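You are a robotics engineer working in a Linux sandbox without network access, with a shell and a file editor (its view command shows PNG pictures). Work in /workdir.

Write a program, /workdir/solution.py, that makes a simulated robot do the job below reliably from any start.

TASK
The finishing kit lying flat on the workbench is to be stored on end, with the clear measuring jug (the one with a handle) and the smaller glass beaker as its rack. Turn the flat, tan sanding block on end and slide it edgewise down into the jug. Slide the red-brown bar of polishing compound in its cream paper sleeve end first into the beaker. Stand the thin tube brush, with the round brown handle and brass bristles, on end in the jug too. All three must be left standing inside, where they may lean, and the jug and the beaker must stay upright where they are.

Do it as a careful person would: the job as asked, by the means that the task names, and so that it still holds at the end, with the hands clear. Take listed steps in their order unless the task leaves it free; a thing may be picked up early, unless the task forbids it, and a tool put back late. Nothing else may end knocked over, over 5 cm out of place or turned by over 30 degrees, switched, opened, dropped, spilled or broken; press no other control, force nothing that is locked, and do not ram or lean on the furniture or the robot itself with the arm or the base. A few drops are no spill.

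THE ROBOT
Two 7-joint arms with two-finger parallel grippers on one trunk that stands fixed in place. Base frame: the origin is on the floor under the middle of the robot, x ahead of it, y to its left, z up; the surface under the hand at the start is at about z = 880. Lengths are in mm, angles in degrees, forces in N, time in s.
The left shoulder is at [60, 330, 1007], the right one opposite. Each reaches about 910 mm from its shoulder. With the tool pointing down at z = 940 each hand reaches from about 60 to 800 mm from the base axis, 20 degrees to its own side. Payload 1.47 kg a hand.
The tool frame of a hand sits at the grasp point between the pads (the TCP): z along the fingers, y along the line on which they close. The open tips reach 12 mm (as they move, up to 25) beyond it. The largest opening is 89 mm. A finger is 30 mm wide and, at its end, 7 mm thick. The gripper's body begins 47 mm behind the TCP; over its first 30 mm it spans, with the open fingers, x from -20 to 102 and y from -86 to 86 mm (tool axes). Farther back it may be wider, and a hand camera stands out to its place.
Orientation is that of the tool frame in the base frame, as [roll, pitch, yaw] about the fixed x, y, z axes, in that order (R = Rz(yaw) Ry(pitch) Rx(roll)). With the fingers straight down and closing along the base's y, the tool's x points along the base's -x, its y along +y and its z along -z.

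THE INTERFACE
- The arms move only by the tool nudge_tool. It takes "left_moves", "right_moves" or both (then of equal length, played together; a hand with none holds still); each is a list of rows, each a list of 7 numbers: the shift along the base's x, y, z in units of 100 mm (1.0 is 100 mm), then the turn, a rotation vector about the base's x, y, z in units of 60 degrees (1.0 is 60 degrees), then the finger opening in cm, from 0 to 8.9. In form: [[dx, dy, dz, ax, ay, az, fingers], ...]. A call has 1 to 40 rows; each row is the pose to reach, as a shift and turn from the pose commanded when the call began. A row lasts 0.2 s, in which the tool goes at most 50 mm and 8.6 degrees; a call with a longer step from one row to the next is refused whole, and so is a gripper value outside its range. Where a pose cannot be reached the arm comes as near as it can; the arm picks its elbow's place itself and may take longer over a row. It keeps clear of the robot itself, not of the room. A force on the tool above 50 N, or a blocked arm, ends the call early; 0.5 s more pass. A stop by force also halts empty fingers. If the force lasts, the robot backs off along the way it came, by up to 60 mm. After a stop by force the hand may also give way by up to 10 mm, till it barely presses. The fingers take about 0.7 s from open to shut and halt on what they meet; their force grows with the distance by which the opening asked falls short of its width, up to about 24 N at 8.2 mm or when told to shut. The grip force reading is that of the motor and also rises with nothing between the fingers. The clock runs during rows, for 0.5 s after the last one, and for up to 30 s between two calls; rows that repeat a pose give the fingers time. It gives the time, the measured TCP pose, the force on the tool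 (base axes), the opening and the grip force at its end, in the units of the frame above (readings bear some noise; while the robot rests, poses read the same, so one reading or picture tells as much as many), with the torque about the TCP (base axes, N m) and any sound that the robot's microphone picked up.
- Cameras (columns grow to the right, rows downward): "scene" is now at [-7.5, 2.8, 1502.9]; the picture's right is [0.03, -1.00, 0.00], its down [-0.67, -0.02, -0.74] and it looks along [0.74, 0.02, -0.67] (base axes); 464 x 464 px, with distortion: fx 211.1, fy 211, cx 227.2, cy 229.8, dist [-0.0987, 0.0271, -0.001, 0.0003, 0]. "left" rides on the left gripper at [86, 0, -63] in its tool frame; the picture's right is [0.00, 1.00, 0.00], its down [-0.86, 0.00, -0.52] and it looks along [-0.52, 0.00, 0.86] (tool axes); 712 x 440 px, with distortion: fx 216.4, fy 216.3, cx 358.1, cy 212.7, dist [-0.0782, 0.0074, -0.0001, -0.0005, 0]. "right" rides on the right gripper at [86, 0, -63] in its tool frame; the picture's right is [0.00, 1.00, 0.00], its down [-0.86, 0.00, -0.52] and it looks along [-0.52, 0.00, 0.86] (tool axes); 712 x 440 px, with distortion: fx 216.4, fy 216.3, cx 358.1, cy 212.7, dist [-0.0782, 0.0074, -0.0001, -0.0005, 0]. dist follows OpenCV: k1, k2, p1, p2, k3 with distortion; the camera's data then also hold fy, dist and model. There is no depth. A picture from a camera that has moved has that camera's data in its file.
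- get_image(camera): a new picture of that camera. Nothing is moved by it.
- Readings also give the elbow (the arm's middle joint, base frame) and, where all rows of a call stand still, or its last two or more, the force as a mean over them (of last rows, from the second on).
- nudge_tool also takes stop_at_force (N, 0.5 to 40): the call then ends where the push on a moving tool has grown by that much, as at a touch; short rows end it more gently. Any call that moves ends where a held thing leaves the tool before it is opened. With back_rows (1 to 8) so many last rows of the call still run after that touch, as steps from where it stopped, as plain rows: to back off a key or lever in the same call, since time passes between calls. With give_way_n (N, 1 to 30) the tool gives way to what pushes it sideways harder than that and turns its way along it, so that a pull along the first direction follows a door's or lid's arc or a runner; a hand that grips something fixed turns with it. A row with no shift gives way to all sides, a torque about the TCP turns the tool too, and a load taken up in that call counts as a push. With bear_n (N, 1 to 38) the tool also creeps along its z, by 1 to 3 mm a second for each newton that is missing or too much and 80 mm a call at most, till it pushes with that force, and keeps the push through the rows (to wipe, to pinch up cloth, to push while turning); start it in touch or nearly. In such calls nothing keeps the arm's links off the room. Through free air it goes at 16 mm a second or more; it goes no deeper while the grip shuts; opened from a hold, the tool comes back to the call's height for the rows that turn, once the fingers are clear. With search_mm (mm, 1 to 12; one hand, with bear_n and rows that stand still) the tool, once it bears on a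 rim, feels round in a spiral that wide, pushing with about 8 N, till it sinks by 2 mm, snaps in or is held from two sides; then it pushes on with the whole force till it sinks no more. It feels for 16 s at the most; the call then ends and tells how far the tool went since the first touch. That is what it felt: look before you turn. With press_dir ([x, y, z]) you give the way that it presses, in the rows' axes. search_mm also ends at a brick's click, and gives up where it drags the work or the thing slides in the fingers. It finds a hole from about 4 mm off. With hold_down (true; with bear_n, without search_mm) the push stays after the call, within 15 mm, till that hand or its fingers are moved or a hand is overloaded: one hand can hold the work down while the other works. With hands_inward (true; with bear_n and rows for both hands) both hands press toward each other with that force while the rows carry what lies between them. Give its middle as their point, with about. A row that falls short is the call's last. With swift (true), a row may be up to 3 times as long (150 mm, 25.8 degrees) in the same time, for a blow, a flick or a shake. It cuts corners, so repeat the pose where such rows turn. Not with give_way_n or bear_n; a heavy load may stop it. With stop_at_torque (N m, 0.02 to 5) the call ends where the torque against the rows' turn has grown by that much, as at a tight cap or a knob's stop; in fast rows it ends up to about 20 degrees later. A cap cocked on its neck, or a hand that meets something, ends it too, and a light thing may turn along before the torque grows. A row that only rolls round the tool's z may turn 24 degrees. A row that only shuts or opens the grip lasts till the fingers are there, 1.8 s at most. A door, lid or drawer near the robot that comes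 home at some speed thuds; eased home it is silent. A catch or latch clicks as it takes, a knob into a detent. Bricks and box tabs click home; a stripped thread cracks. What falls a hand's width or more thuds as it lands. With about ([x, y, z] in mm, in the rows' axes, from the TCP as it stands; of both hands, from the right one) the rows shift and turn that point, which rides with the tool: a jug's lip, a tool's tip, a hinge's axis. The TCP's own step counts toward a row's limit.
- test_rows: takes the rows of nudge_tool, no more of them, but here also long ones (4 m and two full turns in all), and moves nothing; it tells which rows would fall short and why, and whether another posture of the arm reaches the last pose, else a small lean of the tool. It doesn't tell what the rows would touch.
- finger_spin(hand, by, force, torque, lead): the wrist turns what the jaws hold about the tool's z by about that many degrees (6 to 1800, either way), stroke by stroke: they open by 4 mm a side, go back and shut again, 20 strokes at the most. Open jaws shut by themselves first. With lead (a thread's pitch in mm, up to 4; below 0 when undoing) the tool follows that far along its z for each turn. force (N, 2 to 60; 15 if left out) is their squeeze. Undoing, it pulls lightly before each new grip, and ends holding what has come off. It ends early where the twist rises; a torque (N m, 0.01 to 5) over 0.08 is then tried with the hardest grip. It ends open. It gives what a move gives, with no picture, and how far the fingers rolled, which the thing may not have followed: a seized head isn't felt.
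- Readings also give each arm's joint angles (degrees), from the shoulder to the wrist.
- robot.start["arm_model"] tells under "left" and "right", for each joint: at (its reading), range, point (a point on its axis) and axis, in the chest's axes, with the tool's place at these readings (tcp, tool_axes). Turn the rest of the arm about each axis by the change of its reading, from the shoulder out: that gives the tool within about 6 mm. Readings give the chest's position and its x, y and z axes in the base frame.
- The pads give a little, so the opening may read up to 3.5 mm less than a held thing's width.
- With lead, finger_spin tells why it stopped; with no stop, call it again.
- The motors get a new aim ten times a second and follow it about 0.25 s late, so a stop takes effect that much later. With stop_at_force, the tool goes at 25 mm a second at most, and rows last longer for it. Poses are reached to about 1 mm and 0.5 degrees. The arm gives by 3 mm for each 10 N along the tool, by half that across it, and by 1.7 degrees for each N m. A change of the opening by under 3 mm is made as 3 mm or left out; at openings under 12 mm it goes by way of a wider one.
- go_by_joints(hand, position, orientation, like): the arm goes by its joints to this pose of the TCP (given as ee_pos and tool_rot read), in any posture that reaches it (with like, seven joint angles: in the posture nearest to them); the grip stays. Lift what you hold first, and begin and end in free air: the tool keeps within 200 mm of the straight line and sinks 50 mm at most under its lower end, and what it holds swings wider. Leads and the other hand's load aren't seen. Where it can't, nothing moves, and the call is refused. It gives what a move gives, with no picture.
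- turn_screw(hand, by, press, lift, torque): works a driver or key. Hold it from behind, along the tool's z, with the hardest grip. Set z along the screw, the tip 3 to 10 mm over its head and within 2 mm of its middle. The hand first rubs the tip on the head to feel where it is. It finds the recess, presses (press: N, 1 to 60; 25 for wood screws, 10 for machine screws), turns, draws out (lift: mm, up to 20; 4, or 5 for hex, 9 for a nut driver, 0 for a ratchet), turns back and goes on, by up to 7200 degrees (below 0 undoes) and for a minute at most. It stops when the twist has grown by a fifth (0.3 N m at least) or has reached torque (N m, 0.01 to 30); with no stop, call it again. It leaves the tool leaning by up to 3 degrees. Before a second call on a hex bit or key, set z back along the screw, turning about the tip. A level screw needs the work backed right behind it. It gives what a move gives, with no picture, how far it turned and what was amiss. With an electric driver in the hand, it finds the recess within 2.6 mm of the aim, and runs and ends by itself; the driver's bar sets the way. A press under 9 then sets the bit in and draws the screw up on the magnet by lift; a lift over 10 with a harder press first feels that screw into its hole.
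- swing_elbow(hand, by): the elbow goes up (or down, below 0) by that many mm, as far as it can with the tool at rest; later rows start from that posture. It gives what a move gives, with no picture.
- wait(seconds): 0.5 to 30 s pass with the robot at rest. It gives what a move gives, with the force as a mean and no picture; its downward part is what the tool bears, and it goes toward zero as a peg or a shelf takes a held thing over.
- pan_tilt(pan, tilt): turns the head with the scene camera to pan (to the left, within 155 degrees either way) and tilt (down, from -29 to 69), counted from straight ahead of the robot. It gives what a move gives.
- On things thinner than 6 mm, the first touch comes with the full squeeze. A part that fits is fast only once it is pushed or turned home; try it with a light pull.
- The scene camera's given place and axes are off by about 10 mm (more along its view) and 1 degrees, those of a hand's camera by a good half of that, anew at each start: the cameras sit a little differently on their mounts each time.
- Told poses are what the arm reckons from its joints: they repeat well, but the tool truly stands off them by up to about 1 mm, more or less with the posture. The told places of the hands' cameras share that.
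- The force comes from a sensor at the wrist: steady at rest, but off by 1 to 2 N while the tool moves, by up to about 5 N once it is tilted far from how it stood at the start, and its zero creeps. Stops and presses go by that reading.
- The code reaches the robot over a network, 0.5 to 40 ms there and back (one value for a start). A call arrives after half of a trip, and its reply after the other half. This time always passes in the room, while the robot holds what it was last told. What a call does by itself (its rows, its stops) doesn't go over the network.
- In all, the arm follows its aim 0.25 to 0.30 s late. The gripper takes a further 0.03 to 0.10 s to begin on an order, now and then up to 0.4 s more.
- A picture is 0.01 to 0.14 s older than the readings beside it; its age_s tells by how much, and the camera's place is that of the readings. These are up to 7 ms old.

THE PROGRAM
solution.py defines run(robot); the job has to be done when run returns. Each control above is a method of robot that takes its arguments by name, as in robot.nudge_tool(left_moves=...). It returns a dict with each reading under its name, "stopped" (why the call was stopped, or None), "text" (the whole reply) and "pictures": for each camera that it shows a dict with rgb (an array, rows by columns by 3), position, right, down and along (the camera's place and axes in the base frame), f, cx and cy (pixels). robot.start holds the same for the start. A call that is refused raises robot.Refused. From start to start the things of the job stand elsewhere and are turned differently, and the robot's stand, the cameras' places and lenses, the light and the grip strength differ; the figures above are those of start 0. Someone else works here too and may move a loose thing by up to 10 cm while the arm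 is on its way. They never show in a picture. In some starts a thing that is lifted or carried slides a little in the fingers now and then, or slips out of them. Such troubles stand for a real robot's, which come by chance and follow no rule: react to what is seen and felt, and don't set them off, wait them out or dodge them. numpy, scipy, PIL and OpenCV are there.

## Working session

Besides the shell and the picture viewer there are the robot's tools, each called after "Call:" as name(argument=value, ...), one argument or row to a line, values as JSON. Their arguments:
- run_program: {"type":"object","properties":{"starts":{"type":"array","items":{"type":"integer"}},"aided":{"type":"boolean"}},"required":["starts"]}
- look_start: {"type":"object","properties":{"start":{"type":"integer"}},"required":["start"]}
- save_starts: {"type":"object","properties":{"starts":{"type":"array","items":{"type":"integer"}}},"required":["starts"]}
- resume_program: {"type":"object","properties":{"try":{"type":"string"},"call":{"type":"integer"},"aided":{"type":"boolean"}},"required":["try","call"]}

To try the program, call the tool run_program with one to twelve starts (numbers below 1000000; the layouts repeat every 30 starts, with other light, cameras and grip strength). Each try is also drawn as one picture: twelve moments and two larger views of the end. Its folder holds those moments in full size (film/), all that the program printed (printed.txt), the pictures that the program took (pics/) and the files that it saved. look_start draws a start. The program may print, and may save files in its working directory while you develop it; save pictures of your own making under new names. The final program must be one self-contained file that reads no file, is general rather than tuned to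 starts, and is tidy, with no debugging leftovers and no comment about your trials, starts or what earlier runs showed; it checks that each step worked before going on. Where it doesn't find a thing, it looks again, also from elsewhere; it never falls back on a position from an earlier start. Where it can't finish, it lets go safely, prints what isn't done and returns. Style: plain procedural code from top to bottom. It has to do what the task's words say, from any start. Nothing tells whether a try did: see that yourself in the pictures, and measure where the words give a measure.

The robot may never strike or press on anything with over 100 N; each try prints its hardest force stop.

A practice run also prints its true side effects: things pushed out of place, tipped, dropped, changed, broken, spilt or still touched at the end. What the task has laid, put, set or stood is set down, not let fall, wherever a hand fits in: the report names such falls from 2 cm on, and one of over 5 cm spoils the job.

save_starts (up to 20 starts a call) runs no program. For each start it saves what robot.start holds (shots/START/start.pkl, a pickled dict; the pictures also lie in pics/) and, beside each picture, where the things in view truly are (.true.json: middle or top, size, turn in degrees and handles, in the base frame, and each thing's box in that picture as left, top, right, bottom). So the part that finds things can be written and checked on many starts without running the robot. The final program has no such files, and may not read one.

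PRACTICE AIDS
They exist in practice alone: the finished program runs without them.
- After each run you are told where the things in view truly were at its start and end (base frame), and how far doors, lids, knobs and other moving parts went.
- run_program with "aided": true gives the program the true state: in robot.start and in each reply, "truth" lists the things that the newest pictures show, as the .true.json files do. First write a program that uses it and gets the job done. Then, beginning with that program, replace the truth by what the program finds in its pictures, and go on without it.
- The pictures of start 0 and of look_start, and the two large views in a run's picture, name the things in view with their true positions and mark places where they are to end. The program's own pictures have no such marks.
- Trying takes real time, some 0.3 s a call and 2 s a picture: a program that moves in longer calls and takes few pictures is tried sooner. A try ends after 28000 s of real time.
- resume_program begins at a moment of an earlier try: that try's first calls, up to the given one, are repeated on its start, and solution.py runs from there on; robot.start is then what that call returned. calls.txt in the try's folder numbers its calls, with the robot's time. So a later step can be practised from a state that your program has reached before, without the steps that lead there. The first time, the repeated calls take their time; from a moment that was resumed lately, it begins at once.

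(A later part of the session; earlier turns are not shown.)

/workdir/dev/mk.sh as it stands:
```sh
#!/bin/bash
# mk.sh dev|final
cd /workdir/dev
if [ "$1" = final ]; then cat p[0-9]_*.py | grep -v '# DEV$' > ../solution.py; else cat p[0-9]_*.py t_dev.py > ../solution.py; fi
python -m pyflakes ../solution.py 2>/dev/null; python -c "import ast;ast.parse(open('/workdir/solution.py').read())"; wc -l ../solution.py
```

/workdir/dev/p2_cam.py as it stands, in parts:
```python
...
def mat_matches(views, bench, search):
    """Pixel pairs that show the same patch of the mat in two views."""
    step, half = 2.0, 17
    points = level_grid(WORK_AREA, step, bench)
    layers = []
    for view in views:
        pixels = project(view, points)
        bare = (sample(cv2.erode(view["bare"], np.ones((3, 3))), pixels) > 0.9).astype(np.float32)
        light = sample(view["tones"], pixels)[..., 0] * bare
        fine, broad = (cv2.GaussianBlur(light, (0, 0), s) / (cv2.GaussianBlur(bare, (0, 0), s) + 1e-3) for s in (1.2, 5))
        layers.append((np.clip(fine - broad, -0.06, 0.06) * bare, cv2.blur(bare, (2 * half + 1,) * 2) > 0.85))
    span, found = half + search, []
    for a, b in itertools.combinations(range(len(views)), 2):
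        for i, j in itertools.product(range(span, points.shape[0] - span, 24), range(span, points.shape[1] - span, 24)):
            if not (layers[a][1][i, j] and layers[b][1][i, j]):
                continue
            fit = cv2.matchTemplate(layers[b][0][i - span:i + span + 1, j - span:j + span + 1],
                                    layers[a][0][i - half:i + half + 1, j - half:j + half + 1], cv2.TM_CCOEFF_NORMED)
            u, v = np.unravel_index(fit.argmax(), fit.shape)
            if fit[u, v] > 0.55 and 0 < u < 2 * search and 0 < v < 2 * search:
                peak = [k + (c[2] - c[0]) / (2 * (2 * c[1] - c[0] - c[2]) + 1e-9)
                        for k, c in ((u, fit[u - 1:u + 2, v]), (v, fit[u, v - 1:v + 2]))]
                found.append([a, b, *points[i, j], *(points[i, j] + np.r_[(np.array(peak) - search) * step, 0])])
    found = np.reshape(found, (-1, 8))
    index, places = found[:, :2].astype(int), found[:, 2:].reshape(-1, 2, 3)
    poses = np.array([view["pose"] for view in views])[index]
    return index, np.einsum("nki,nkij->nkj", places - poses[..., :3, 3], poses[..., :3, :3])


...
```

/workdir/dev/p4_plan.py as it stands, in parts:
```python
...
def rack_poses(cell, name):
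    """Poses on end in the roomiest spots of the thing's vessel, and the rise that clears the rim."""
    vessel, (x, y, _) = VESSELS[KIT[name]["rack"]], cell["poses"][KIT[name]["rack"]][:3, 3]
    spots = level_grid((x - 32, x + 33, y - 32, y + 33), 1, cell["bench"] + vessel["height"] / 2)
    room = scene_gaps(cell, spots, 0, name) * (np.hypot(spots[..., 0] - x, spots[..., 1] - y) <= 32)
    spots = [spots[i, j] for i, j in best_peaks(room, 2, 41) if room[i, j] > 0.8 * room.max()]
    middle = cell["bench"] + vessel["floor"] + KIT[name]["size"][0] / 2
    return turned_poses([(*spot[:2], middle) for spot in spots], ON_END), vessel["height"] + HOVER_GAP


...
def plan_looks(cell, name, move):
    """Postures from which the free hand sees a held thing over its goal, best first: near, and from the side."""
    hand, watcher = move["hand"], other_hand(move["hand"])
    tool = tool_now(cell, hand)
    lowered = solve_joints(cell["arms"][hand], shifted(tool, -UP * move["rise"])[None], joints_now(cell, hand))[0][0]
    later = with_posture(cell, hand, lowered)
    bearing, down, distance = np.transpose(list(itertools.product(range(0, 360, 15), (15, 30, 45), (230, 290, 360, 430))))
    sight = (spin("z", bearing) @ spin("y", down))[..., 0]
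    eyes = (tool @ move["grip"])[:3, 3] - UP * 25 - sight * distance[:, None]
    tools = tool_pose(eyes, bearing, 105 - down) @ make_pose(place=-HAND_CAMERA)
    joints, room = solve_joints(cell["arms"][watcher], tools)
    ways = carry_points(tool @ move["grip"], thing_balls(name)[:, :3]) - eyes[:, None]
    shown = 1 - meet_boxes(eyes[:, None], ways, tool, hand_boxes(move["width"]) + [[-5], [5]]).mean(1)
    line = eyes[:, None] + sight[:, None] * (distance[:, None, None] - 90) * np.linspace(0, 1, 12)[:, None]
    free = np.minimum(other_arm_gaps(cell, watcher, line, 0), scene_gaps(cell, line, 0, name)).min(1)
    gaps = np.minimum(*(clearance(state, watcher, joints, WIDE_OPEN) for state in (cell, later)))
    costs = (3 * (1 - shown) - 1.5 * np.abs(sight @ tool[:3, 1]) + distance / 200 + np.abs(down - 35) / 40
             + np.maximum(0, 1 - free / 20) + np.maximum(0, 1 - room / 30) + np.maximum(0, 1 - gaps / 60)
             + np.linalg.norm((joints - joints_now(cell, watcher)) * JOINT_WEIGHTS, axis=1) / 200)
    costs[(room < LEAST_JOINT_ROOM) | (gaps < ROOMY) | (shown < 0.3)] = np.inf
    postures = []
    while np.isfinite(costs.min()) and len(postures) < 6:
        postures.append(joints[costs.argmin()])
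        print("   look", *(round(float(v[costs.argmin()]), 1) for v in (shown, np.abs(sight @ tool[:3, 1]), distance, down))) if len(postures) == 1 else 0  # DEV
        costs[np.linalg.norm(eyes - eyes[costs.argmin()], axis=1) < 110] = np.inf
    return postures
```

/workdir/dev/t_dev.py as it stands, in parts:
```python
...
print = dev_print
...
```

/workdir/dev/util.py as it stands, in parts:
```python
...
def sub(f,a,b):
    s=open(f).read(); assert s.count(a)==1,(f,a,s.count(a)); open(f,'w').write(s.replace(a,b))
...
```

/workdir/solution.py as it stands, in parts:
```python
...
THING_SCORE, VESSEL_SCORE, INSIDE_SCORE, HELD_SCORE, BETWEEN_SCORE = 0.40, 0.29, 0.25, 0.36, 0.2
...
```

```bash
cd /workdir/dev && cat p5_move.py p6_job.py; cat t_dev.py
```

```text
# ---------------------------------------------------------------- moving

def joints_now(cell, hand):
    return np.array(cell["reading"][hand + "_joint angles"], float)


def tool_now(cell, hand):
    turn = Rotation.from_euler("xyz", cell["reading"][hand + "_tool_rot"], degrees=True).as_matrix()
    return make_pose(turn, cell["reading"][hand + "_ee_pos"])


def opening_now(cell, hand):
    return float(np.clip(cell["reading"][hand + "_opening"], 0, WIDE_OPEN))


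def command(cell, control, **arguments):
    """Give the robot one order; tells whether it was "done", "stopped" or "refused"."""
    try:
        cell["reading"] = getattr(cell["robot"], control)(**arguments)
    except cell["robot"].Refused:
        dev_refused(cell, control, arguments)  # DEV
        return "refused"
    if cell["reading"]["stopped"] and "as much as was asked" not in cell["reading"]["stopped"]: print("   STOPPED", control, cell["reading"]["stopped"][:110])  # DEV
    return "stopped" if cell["reading"]["stopped"] else "done"


def follow(cell, paths, **options):
    """Lead hands through tool poses, a row to each, with the fingers as last asked; True if nothing stopped them."""
    moves = {}
    for hand, poses in paths.items():
        start = tool_now(cell, hand)
        moves[hand + "_moves"] = np.c_[(poses[:, :3, 3] - start[:3, 3]) / 100, turn_between(start, poses) / 60,
                                       np.full(len(poses), cell["asked"][hand] / 10)].tolist()
    return command(cell, "nudge_tool", **moves, **options) == "done"


def set_fingers(cell, hand, opening):
    cell["asked"][hand] = min(opening, WIDE_OPEN)
    follow(cell, {hand: np.array([tool_now(cell, hand)] * 3)})


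def slide_to(cell, targets, step=40.0):
    """Move hands straight to their target poses, by at most step mm a row."""
    ways = {hand: (target[:3, 3] - tool_now(cell, hand)[:3, 3], turn_between(tool_now(cell, hand), target))
            for hand, target in targets.items()}
    count = max(int(max(np.linalg.norm(shift), 5 * np.linalg.norm(turn)) / step) + 1 for shift, turn in ways.values())
    shares, paths = np.linspace(0, 1, min(count, 40) + 1)[1:], {}
    for hand, (shift, turn) in ways.items():
        start = tool_now(cell, hand)
        paths[hand] = make_pose(spin(turn, shares) @ start[:3, :3], start[:3, 3] + np.outer(shares, shift))
    return follow(cell, paths)


def rise_to(cell, hand, height):
    tool = tool_now(cell, hand)
    return slide_to(cell, {hand: shifted(tool, UP * max(0, height - tool[2, 3]))}, step=15.0)


def feel_down(cell, hand, stages):
    """Go straight down, by stages of (depth reached, mm a row), till a light touch.

    Returns the depth gone, and whether something stopped the hand.
    """
    start, depths = tool_now(cell, hand), [0.0]
    for depth, step in stages:
        if depth > depths[-1]:
            depths += list(np.linspace(depths[-1], depth, int((depth - depths[-1]) / step) + 2)[1:])
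    touched = not follow(cell, {hand: shifted(start, np.outer(depths[1:], -UP))}, stop_at_force=TOUCH_FORCE)
    print("   feel", round(start[2, 3] - tool_now(cell, hand)[2, 3], 1), "of", depths[-1], touched)  # DEV
    return start[2, 3] - tool_now(cell, hand)[2, 3], touched


def go_to_posture(cell, hand, goal):
    """Go by the joints, in legs short enough to keep to the way; a leg that the robot declines is made in rows."""
    start = joints_now(cell, hand)
    count = int(np.abs((goal - start) * JOINT_WEIGHTS).max() / JOINT_LEG) + 1
    for joints in np.linspace(start, goal, count + 1)[1:]:
        tools = arm_chain(cell["arms"][hand], np.linspace(joints_now(cell, hand), joints, 15)[1:])[0]
        orientation = Rotation.from_matrix(tools[-1, :3, :3]).as_euler("xyz", degrees=True)
        outcome = command(cell, "go_by_joints", hand=hand, position=tools[-1, :3, 3].tolist(),
                          orientation=orientation.tolist(), like=joints.tolist())
        arrived = follow(cell, {hand: tools}) if outcome == "refused" else outcome == "done"
        if difference(tool_now(cell, hand), tools[-1]) > 4: print("   SHORT", hand, difference(tool_now(cell, hand), tools[-1]).round())  # DEV
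        if np.abs(joints_now(cell, hand) - joints).max() > 20: print("   POSTURE OFF", hand, (joints_now(cell, hand) - joints).round(), joints.round())  # DEV
        if not arrived or difference(tool_now(cell, hand), tools[-1]) > 12:
            return False
    return True


def travel(cell, hand, goal, name=None, grip=None):
    """Take an arm to a posture by a clear route; True if it got there."""
    route = plan_route(cell, hand, goal, opening_now(cell, hand), name, grip)
    if route is None: print("   NO ROUTE", hand, joints_now(cell, hand), goal.round())  # DEV
    return route is not None and all(go_to_posture(cell, hand, posture) for posture in route)


def survey_pose(hand, x, y, z, heading, lean):
    side = 1 if hand == "left" else -1
    return tool_pose((x, y * side, z), heading * side, lean)


def survey_posture(cell, hand, place):
    return solve_joints(cell["arms"][hand], survey_pose(hand, *place)[None])[0][0]


def park(cell, hand):
    """Take an empty hand back to its own side, high over the bench."""
    goal = survey_posture(cell, hand, SURVEY[-1])
    return np.abs(joints_now(cell, hand) - goal).max() < 12 or travel(cell, hand, goal)


def clear_hands(cell):
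    """Park both hands, open. One that finds no way waits for the other, and then tries again from higher up."""
    for attempt in range(4):
        stuck = [hand for hand in HANDS if not park(cell, hand)]
        if not stuck:
            break
        for hand in stuck * (attempt > 0):
            slide_to(cell, {hand: shifted(tool_now(cell, hand), (-15, 0, 45))}, step=15.0)
    for hand in HANDS:
        if cell["asked"][hand] < WIDE_OPEN:
            set_fingers(cell, hand, WIDE_OPEN)
    return not stuck


# ---------------------------------------------------------------- looking

def look(cell, hand):
    reply = cell["robot"].get_image(camera=hand)
    tools = [(tool_now(cell, each), opening_now(cell, each)) for each in HANDS]
    dev_keep(cell, hand, reply, tools)  # DEV
    view = make_view(reply["pictures"][hand], hand, tools, cell["errors"].get(hand))
    if hand in cell["mats"]:
        add_colours(view, cell["mats"][hand])
    return view


def sweep(cell, places):
    views = []
    for place in places:
        slide_to(cell, {hand: survey_pose(hand, *place) for hand in HANDS})
        views += [look(cell, hand) for hand in HANDS]
    return views


def locate_vessel(cell, name, views):
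    pose, score = find_vessel(name, views, cell["bench"], cell["poses"].get(name))
    cell["states"][name] = "standing" if score > VESSEL_SCORE else "missing"
    if score > VESSEL_SCORE:
        cell["poses"][name] = pose


def on_open_bench(cell, pose):
    """Whether a place lies outside the vessels and off whatever stood on the bench from the start."""
    place = np.r_[pose[:2, 3], cell["bench"] + 10]
    if any(np.linalg.norm(place - cell["poses"][name][:3, 3]) < VESSELS[name]["rim"]
           for name in VESSELS if name in cell["poses"]):
        return False
    return "clutter" not in cell or scene_gaps(dict(cell, poses={}), place[None], 0)[0] > 0


def locate_thing(cell, name, views):
    """Find a kit thing in its vessel or on the bench; once handled, it may rest on any side.

    A thing that was felt to stand on its vessel's floor needs to show less clearly there.
    """
    handled, stored = name in cell["handled"], cell["states"][name] == "stored"
    inside, inside_score = find_inside(name, cell["poses"][KIT[name]["rack"]], views) if handled else (None, 0)
    fits = []
    if not stored or inside_score < 1.4 * INSIDE_SCORE:
        for turn in resting_turns(name)[:None if handled else 1]:
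            fits += find_thing(name, views, cell["bench"], turn)
    pose, score = best_fit(fit for fit in fits if on_open_bench(cell, fit[0]))
    print("     %s inside %.2f bench" % (name, inside_score), sorted((round(float(f[1]), 2) for f in fits if on_open_bench(cell, f[0])), reverse=True)[:3])  # DEV
    if score > max(THING_SCORE, inside_score):
        cell["states"][name], cell["poses"][name] = "loose", pose
    elif inside_score > INSIDE_SCORE:
        cell["states"][name], cell["poses"][name] = "stored", inside
    elif not stored or inside_score < INSIDE_SCORE / 3:
        cell["states"][name] = "missing"


def locate_all(cell, views):
    """Find everything in the given views; for what they don't show, look from elsewhere too."""
    for again in (False, True):
        names = [name for name, state in cell["states"].items() if not again or state == "missing"]
        if again and names:
            views = views + sweep(cell, ELSEWHERE)
        for name in names:
            (locate_vessel if name in VESSELS else locate_thing)(cell, name, views)
    print("%.0fs" % cell["reading"]["time_s"], "survey", cell["states"])  # DEV


def first_survey(cell):
    """Look over the whole bench, set the cameras right by its mat, and find the things and the clutter."""
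    views = [look(cell, hand) for hand in HANDS]
    for hand in HANDS:
        go_to_posture(cell, hand, survey_posture(cell, hand, SURVEY[0]))
    views += [look(cell, hand) for hand in HANDS] + sweep(cell, SURVEY[1:])
    cell["mats"] = {hand: mat_colour([view for view in views if view["hand"] == hand]) for hand in HANDS}
    for view in views:
        add_colours(view, cell["mats"][view["hand"]])
    cell["errors"], cell["bench"] = calibrate(views)
    locate_all(cell, views)
    cell["front"], heights = map_bench(views, cell["bench"])
    cell["clutter"] = map_clutter(cell, heights)


def survey(cell):
    dev_tag(cell, "resurvey", None, None)  # DEV
    locate_all(cell, sweep(cell, SURVEY[2:]))


# ---------------------------------------------------------------- the job

def holds(cell, move):
    return abs(opening_now(cell, move["hand"]) - move["width"] + 1.5) < 4.5


def let_go(cell, move, spare, height):
    set_fingers(cell, move["hand"], move["width"] + spare)
    rise_to(cell, move["hand"], height)


def look_again(cell, name, least_score):
    """A thing's pose from a fresh look with both hands, or None if it no longer rests where it did."""
    known, views = cell["poses"][name], [look(cell, hand) for hand in HANDS]
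    *others, (pose, score) = find_thing(name, views, cell["bench"], known[:3, :3], known)
    elsewhere = best_fit(fit for fit in others if on_open_bench(cell, fit[0]))[1]
    print("   again", name, round(score, 2), round(difference(pose, known), 1), round(elsewhere, 2))  # DEV
    return pose if score > max(least_score, 0.85 * elsewhere) and difference(pose, known) < 10 else None


def take(cell, name, move):
    """Grip a thing and lift it, having seen it from above and then between the fingers; True if it is held."""
    hand = move["hand"]
    set_fingers(cell, hand, move["width"] + move["spare"])
    if not travel(cell, hand, move["joints"]):
        return False
    dev_tag(cell, "pre", name, move)  # DEV
    pose = look_again(cell, name, THING_SCORE)
    if pose is None:
        return False
    tool = pose @ np.linalg.inv(cell["poses"][name]) @ move["pose"] @ np.linalg.inv(move["grip"])
    above = tool[2, 3] + BENCH_RISE
    if not slide_to(cell, {hand: shifted(tool, UP * BENCH_RISE)}):
        return False
    cell["poses"][name] = pose
    if KIT[name]["round"]:
        depth = feel_down(cell, hand, [(BENCH_RISE - 5, 5), (BENCH_RISE + 9, 1)])[0]
        rise_to(cell, hand, above - depth + 2.5)
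    else:
        depth = feel_down(cell, hand, [(BENCH_RISE, 5)])[0]
    cell["handled"].add(name)
    dev_tag(cell, "around", name, move)  # DEV
    if depth > BENCH_RISE - 5 and look_again(cell, name, BETWEEN_SCORE) is not None:
        set_fingers(cell, hand, 0)
        print("   grip", cell["reading"][hand + "_opening"], cell["reading"][hand + "_grasp_force"], (tool_now(cell, hand) - tool)[:3, 3].round(1))  # DEV
        if holds(cell, move) and rise_to(cell, hand, above) and holds(cell, move):
            return True
    let_go(cell, move, move["spare"], above)
    return False


def watch(cell, name, move, skip):
    """See with the free hand how the held thing sits in the fingers and where its vessel stands.

    What differs much from the plan has to show from a second side too. The first skip viewpoints come last.
    Returns the grip and the vessel's pose, as planned wherever the pictures leave doubt.
    """
    hand, rack = move["hand"], KIT[name]["rack"]
    dev_tag(cell, "hover", name, move); look(cell, hand)  # DEV
    grip, vessel = move["grip"], cell["poses"][rack]
    views, postures, held_score, vessel_score = [], plan_looks(cell, name, move), 0, 0
    for posture in postures[skip:] + postures[:skip]:
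        if len(views) == 3 or not holds(cell, move):
            break
        if not travel(cell, other_hand(hand), posture):
            continue
        views.append(look(cell, other_hand(hand)))
        grip, held_score = fit_in_hand(name, move["grip"], tool_now(cell, hand), views)
        print("   in hand", round(held_score, 2), (np.linalg.inv(grip) - np.linalg.inv(move["grip"]))[:3, 3].round(1), turn_between(grip, move["grip"])[1].round(1))  # DEV
        settled = held_score > HELD_SCORE and (len(views) > 1 or difference(grip, move["grip"]) < 15)
        if move["stores"]:
            vessel, vessel_score = find_vessel(rack, views, cell["bench"], cell["poses"][rack])
            print("   rack", round(vessel_score, 2), (vessel - cell["poses"][rack])[:3, 3].round(1))  # DEV
            if len(views) == 1 and np.linalg.norm((vessel - cell["poses"][rack])[:3, 3]) > 8:
                vessel_score = 0
            settled &= vessel_score > VESSEL_SCORE
        if settled:
            break
    return grip if held_score > HELD_SCORE else move["grip"], vessel if vessel_score > VESSEL_SCORE else cell["poses"][rack]


def follow_vessel(cell, rack, seen):
    """Shift a vessel, and what already stands in it, toward where it was last seen. Returns the shift."""
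    shift = seen[:3, 3] - cell["poses"][rack][:3, 3]
    if np.linalg.norm(shift) < 4:
        shift = shift / 2
        seen = shifted(cell["poses"][rack], shift)
    cell["poses"][rack] = seen
    for name, thing in KIT.items():
        if cell["states"][name] == "stored" and thing["rack"] == rack:
            cell["poses"][name] = shifted(cell["poses"][name], shift)
    return shift


def lower(cell, name, move):
    """Lower the held thing, and let go if it is felt to stand at about the right depth; else rise again."""
    hand, rise = move["hand"], move["rise"]
    hover = shifted(move["goal"] @ np.linalg.inv(move["grip"]), UP * rise)
    slide_to(cell, {hand: hover}, step=15.0)
    if difference(tool_now(cell, hand), hover) > 5 or not holds(cell, move):
        return False
    depth, touched = feel_down(cell, hand, [(2 * HOVER_GAP * move["stores"], 3), (rise - 12, 20), (rise + 14, 1.2)])
    if not (touched and depth > rise - 18 and holds(cell, move)):
        rise_to(cell, hand, hover[2, 3])
        return False
    cell["poses"][name] = move["goal"]
    cell["states"][name] = "stored" if move["stores"] else "loose"
    dev_tag(cell, "down", name, move); look(cell, other_hand(hand))  # DEV
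    let_go(cell, move, RELEASE_SPARE, hover[2, 3])
    return True


def deliver(cell, name, move):
    """Carry the held thing to its goal, aim anew by what is seen there, and set it down; True once it stands."""
    hand, arrived = move["hand"], False
    for attempt in range(4):
        if not holds(cell, move):
            return False
        if not arrived:
            park(cell, other_hand(hand))
            arrived = travel(cell, hand, move["goal_joints"], name, move["grip"])
            if not arrived:
                continue
        move["grip"], vessel = watch(cell, name, move, attempt)
        goal = shifted(move["goal"], follow_vessel(cell, KIT[name]["rack"], vessel))
        revised = plan_from_hand(cell, name, move, goal[None], move["rise"])
        if not revised:
            park(cell, other_hand(hand))
            goals = rack_poses(cell, name)[0] if move["stores"] else turned_poses([goal[:3, 3]], goal[:3, :3])
            revised = plan_from_hand(cell, name, move, goals, move["rise"])
        if not revised:
            return False
        move.update(revised)
        hover = shifted(move["goal"] @ np.linalg.inv(move["grip"]), UP * move["rise"])
        arrived = difference(tool_now(cell, hand), hover) < 35
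        if arrived and lower(cell, name, move):
            return True
    return False


def put_back(cell, name, move):
    """Set a thing that can't go on down on an open spot, or failing that where it was taken from."""
    hand = move["hand"]
    print("   PUT BACK", name)  # DEV
    park(cell, other_hand(hand))
    for turn in [move["pose"][:3, :3]] + resting_turns(name):
        back = plan_from_hand(cell, name, dict(move, stores=False), bench_poses(cell, name, turn), BENCH_RISE)
        if back and travel(cell, hand, back["goal_joints"], name, move["grip"]) and lower(cell, name, back):
            return
        if not holds(cell, move):
            return
    travel(cell, hand, move["taken_at"], name, move["grip"])
    height = tool_now(cell, hand)[2, 3]
    feel_down(cell, hand, [(height - cell["bench"], 10)])
    let_go(cell, move, PICK_SPARE, height)


def handle(cell, name):
    """Move a loose thing into its vessel, by way of the bench where it needs a new grip.

    Ends at the first mishap. Returns whether there was any move to try.
    """
    if cell["states"][name] != "loose" or cell["states"][KIT[name]["rack"]] != "standing":
        return False
    for done in range(3):
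        move = plan_move(cell, name)
        if not move:
            print("   NO PLAN", name)  # DEV
            return done > 0
        dev_plan(cell, name, move)  # DEV
        move["taken_at"], planned_grip = move["joints"], move["grip"]
        taken = take(cell, name, move)
        if not (taken and deliver(cell, name, move)):
            cell["failed"][name].append(planned_grip)
            if taken and holds(cell, move):
                put_back(cell, name, move)
            break
        if move["stores"] or not clear_hands(cell):
            break
    return True


def report(cell):
    undone = [f"the {name} was not seen standing upright" for name in VESSELS if cell["states"][name] != "standing"]
    undone += [f"the {thing['title']} is not in the {thing['rack']}" if cell["states"][name] == "loose" else
               f"the {thing['title']} was not seen in the {thing['rack']} or on the bench"
               for name, thing in KIT.items() if cell["states"][name] != "stored"]
    print("Not done: " + "; ".join(undone) + "." if undone else "Done: all three things stand in their vessels.")
    print("time", cell["reading"]["time_s"])  # DEV


def run(robot):
    warnings.filterwarnings("ignore", "Gimbal lock")
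    cell = dict(robot=robot, reading=robot.start, arms={hand: read_arm(robot.start, hand) for hand in HANDS},
                asked=dict.fromkeys(HANDS, WIDE_OPEN), errors={}, mats={}, poses={}, handled=set(),
                states=dict.fromkeys([*VESSELS, *KIT], "missing"), failed={name: [] for name in KIT})
    first_survey(cell)
    for name in KIT:
        tries = idle = 0
        while cell["states"][name] != "stored" and tries < MOST_TRIES and idle < 2:
            tries += 1
            idle = 0 if handle(cell, name) else idle + 1
            if not clear_hands(cell):
                print("Not finished: an arm has no clear way back.")
                return report(cell)
            survey(cell)
    report(cell)


def dev_tag(cell, tag, name, move):
    cell["tag"] = dict(tag=tag, name=name, move=move, poses=dict(cell["poses"]))


def dev_keep(cell, hand, reply, tools):
    import pickle
    cell["count"] = cell.get("count", 0) + 1
    entry = dict(hand=hand, pic=reply["pictures"][hand], tools=tools, truth=reply.get("truth"), time=cell["reading"]["time_s"],
                 reading={k: v for k, v in cell["reading"].items() if k not in ("pictures", "truth", "text")},
                 **{k: cell.get(k) for k in ("errors", "mats", "bench", "front")}, **cell.get("tag", dict(tag="survey")))
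    pickle.dump(entry, open("v%03d.pkl" % cell["count"], "wb"))


def dev_plan(cell, name, move):
    lean = lambda T: round(np.degrees(np.arccos(-T[2, 2])) * np.sign(T[2, 0] + 1e-9))
    tools = [move[key] @ np.linalg.inv(move["grip"]) for key in ("pose", "goal")]
    print("%.0fs" % cell["reading"]["time_s"], name, move["hand"], "store" if move["stores"] else "stage", round(move["cost"], 1),
          lean(tools[0]), lean(tools[1]), move["pose"][:2, 3].round(), move["goal"][:2, 3].round(), np.linalg.inv(move["grip"])[:3, 3].round())


def dev_print(*a):
    with open("log.txt", "a") as f:
        f.write(" ".join(str(x) for x in a) + "\n")


print = dev_print


def dev_refused(cell, control, arguments):
    import sys
    print("   REFUSED", control, sys.exc_info()[1], arguments.get("hand"), np.round(arguments.get("like", 0)), [joints_now(cell, h).round() for h in HANDS])
```

```bash
cd /workdir && ls runs | tail -12; grep -n -B8 -A12 "\-27.3" runs/010*/log.txt | cut -c1-190 | head -40; cat dev/lg.sh
```

```text
009_start72
009_start73
009_start89
009_start99
010_start107
010_start110
010_start111
010_start116
010_start119
010_start94
010_start97
010_start98
runs/010_start116/log.txt-45-   again bar 0.69 0.9 0.39
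runs/010_start116/log.txt-46-   feel 69.0 of 70.0 False
runs/010_start116/log.txt-47-   again bar 0.66 1.5 0.39
runs/010_start116/log.txt-48-   grip 35.9 27.7 [ 0.1 -0.5 -1. ]
runs/010_start116/log.txt-49-   look 0.6 0.7 230.0 30.0
runs/010_start116/log.txt-50-   in hand 0.52 [-2.9 -0.  -1.1] -4.4
runs/010_start116/log.txt-51-   feel 37.3 of 84.0 True
runs/010_start116/log.txt-52-   look 0.6 0.8 230.0 30.0
runs/010_start116/log.txt:53:   in hand 0.37 [-27.3  -0.  -16. ] -5.0
runs/010_start116/log.txt:54:   in hand 0.38 [-27.3  -0.  -16. ] -5.0
runs/010_start116/log.txt-55-   look 0.6 0.8 230.0 30.0
runs/010_start116/log.txt-56-   in hand 0.54 [-3.2  0.  -9.1] -6.0
runs/010_start116/log.txt-57-   feel 70.6 of 84.0 True
runs/010_start116/log.txt-58-292s bar left store 3.1 20 20 [676.  70.] [694. 255.] [-56.   4.  -0.]
runs/010_start116/log.txt-59-   again bar 0.63 2.4 0.36
runs/010_start116/log.txt-60-   feel 70.2 of 70.0 False
runs/010_start116/log.txt-61-   again bar 0.59 1.6 0.39
runs/010_start116/log.txt-62-   grip 26.0 28.0 [ 0.5 -0.8  0.1]
runs/010_start116/log.txt-63-   look 0.6 0.8 290.0 30.0
runs/010_start116/log.txt-64-   in hand 0.5 [ 0.6  1.6 -0. ] 0.5
runs/010_start116/log.txt-65-     beaker [0.52, 0.27, 0.28, 0.52]
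runs/010_start116/log.txt-66-   rack 0.52 [ 1.  -0.7  0. ]
#!/bin/bash
# short log of a batch: lg.sh 007
for d in /workdir/runs/$1_start*; do echo "== $(basename $d)"; grep -E "STOPPED|REFUSED|SHORT|NO ROUTE|NO PLAN|POSTURE|PUT BACK|missing|Done|Not |s (block|bar|brush) " $d/log.txt | cut -c1-${2:-150}; done
```

```bash
cd /workdir/dev && cat util.py | head -20; python - <<'E'
from util import sub
sub('p4_plan.py','if room[i, j] > 0.8 * room.max()]','if room[i, j] >= 0.8 * room.max()]')
sub('p4_plan.py','''    bearing, down, distance = np.transpose(list(itertools.product(range(0, 360, 15), (15, 30, 45), (230, 290, 360, 430))))
''','''    viewpoints = itertools.product(range(0, 360, 15), (15, 30, 45), (230, 290, 360, 430))
    bearing, down, distance = np.transpose(list(viewpoints))
''')
sub('p6_job.py','''    return grip if held_score > HELD_SCORE else move["grip"], vessel if vessel_score > VESSEL_SCORE else cell["poses"][rack]
''','''    return (grip if held_score > HELD_SCORE else move["grip"],
            vessel if vessel_score > VESSEL_SCORE else cell["poses"][rack])
''')
sub('p2_cam.py','''        fine, broad = (cv2.GaussianBlur(light, (0, 0), s) / (cv2.GaussianBlur(bare, (0, 0), s) + 1e-3) for s in (1.2, 5))
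''','''        fine, broad = (cv2.GaussianBlur(light, (0, 0), blur) / (cv2.GaussianBlur(bare, (0, 0), blur) + 1e-3)
                       for blur in (1.2, 5))
''')
E
cat > lint.py <<'E'
import ast,re,sys
src=open('/workdir/solution.py').read(); t=ast.parse(src)
loads={n.id for n in ast.walk(t) if isinstance(n,ast.Name) and isinstance(n.ctx,ast.Load)}
for n in t.body:
    names=[]
    if isinstance(n,ast.FunctionDef): names=[n.name]
    elif isinstance(n,ast.Assign): names=[m.id for tg in n.targets for m in ast.walk(tg) if isinstance(m,ast.Name)]
    elif isinstance(n,(ast.Import,ast.ImportFrom)): names=[(a.asname or a.name) for a in n.names]
    for x in names:
        if x not in loads and x!='run': print('unused global',x)
    if isinstance(n,ast.FunctionDef):
        l={m.id for m in ast.walk(n) if isinstance(m,ast.Name) and isinstance(m.ctx,ast.Load)}
        s={m.id for m in ast.walk(n) if isinstance(m,ast.Name) and isinstance(m.ctx,ast.Store)}|{a.arg for a in n.args.args}
        for x in s-l-{'_'}: print('unused local',n.name,x)
for i,l in enumerate(src.splitlines(),1):
    if len(l)>120: print('long',i)
    if re.search(r'dev_|DEV|truth|print\(|open\(',l): print(i,l.strip()[:100])
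E
./mk.sh final; python lint.py; ./mk.sh dev
```

```text
import re
def sub(f,a,b):
    s=open(f).read(); assert s.count(a)==1,(f,a,s.count(a)); open(f,'w').write(s.replace(a,b))
def func(f,name,new):
    s=open(f).read(); m=re.search(r'^def %s\(.*?(?=^\n\n|\Z)'%name,s,re.S|re.M); assert m,name
    open(f,'w').write(s[:m.start()]+new.lstrip('\n')+s[m.end():])
1378 ../solution.py
1360 print("Not done: " + "; ".join(undone) + "." if undone else "Done: all three things stand in their v
1375 print("Not finished: an arm has no clear way back.")
1436 ../solution.py
```

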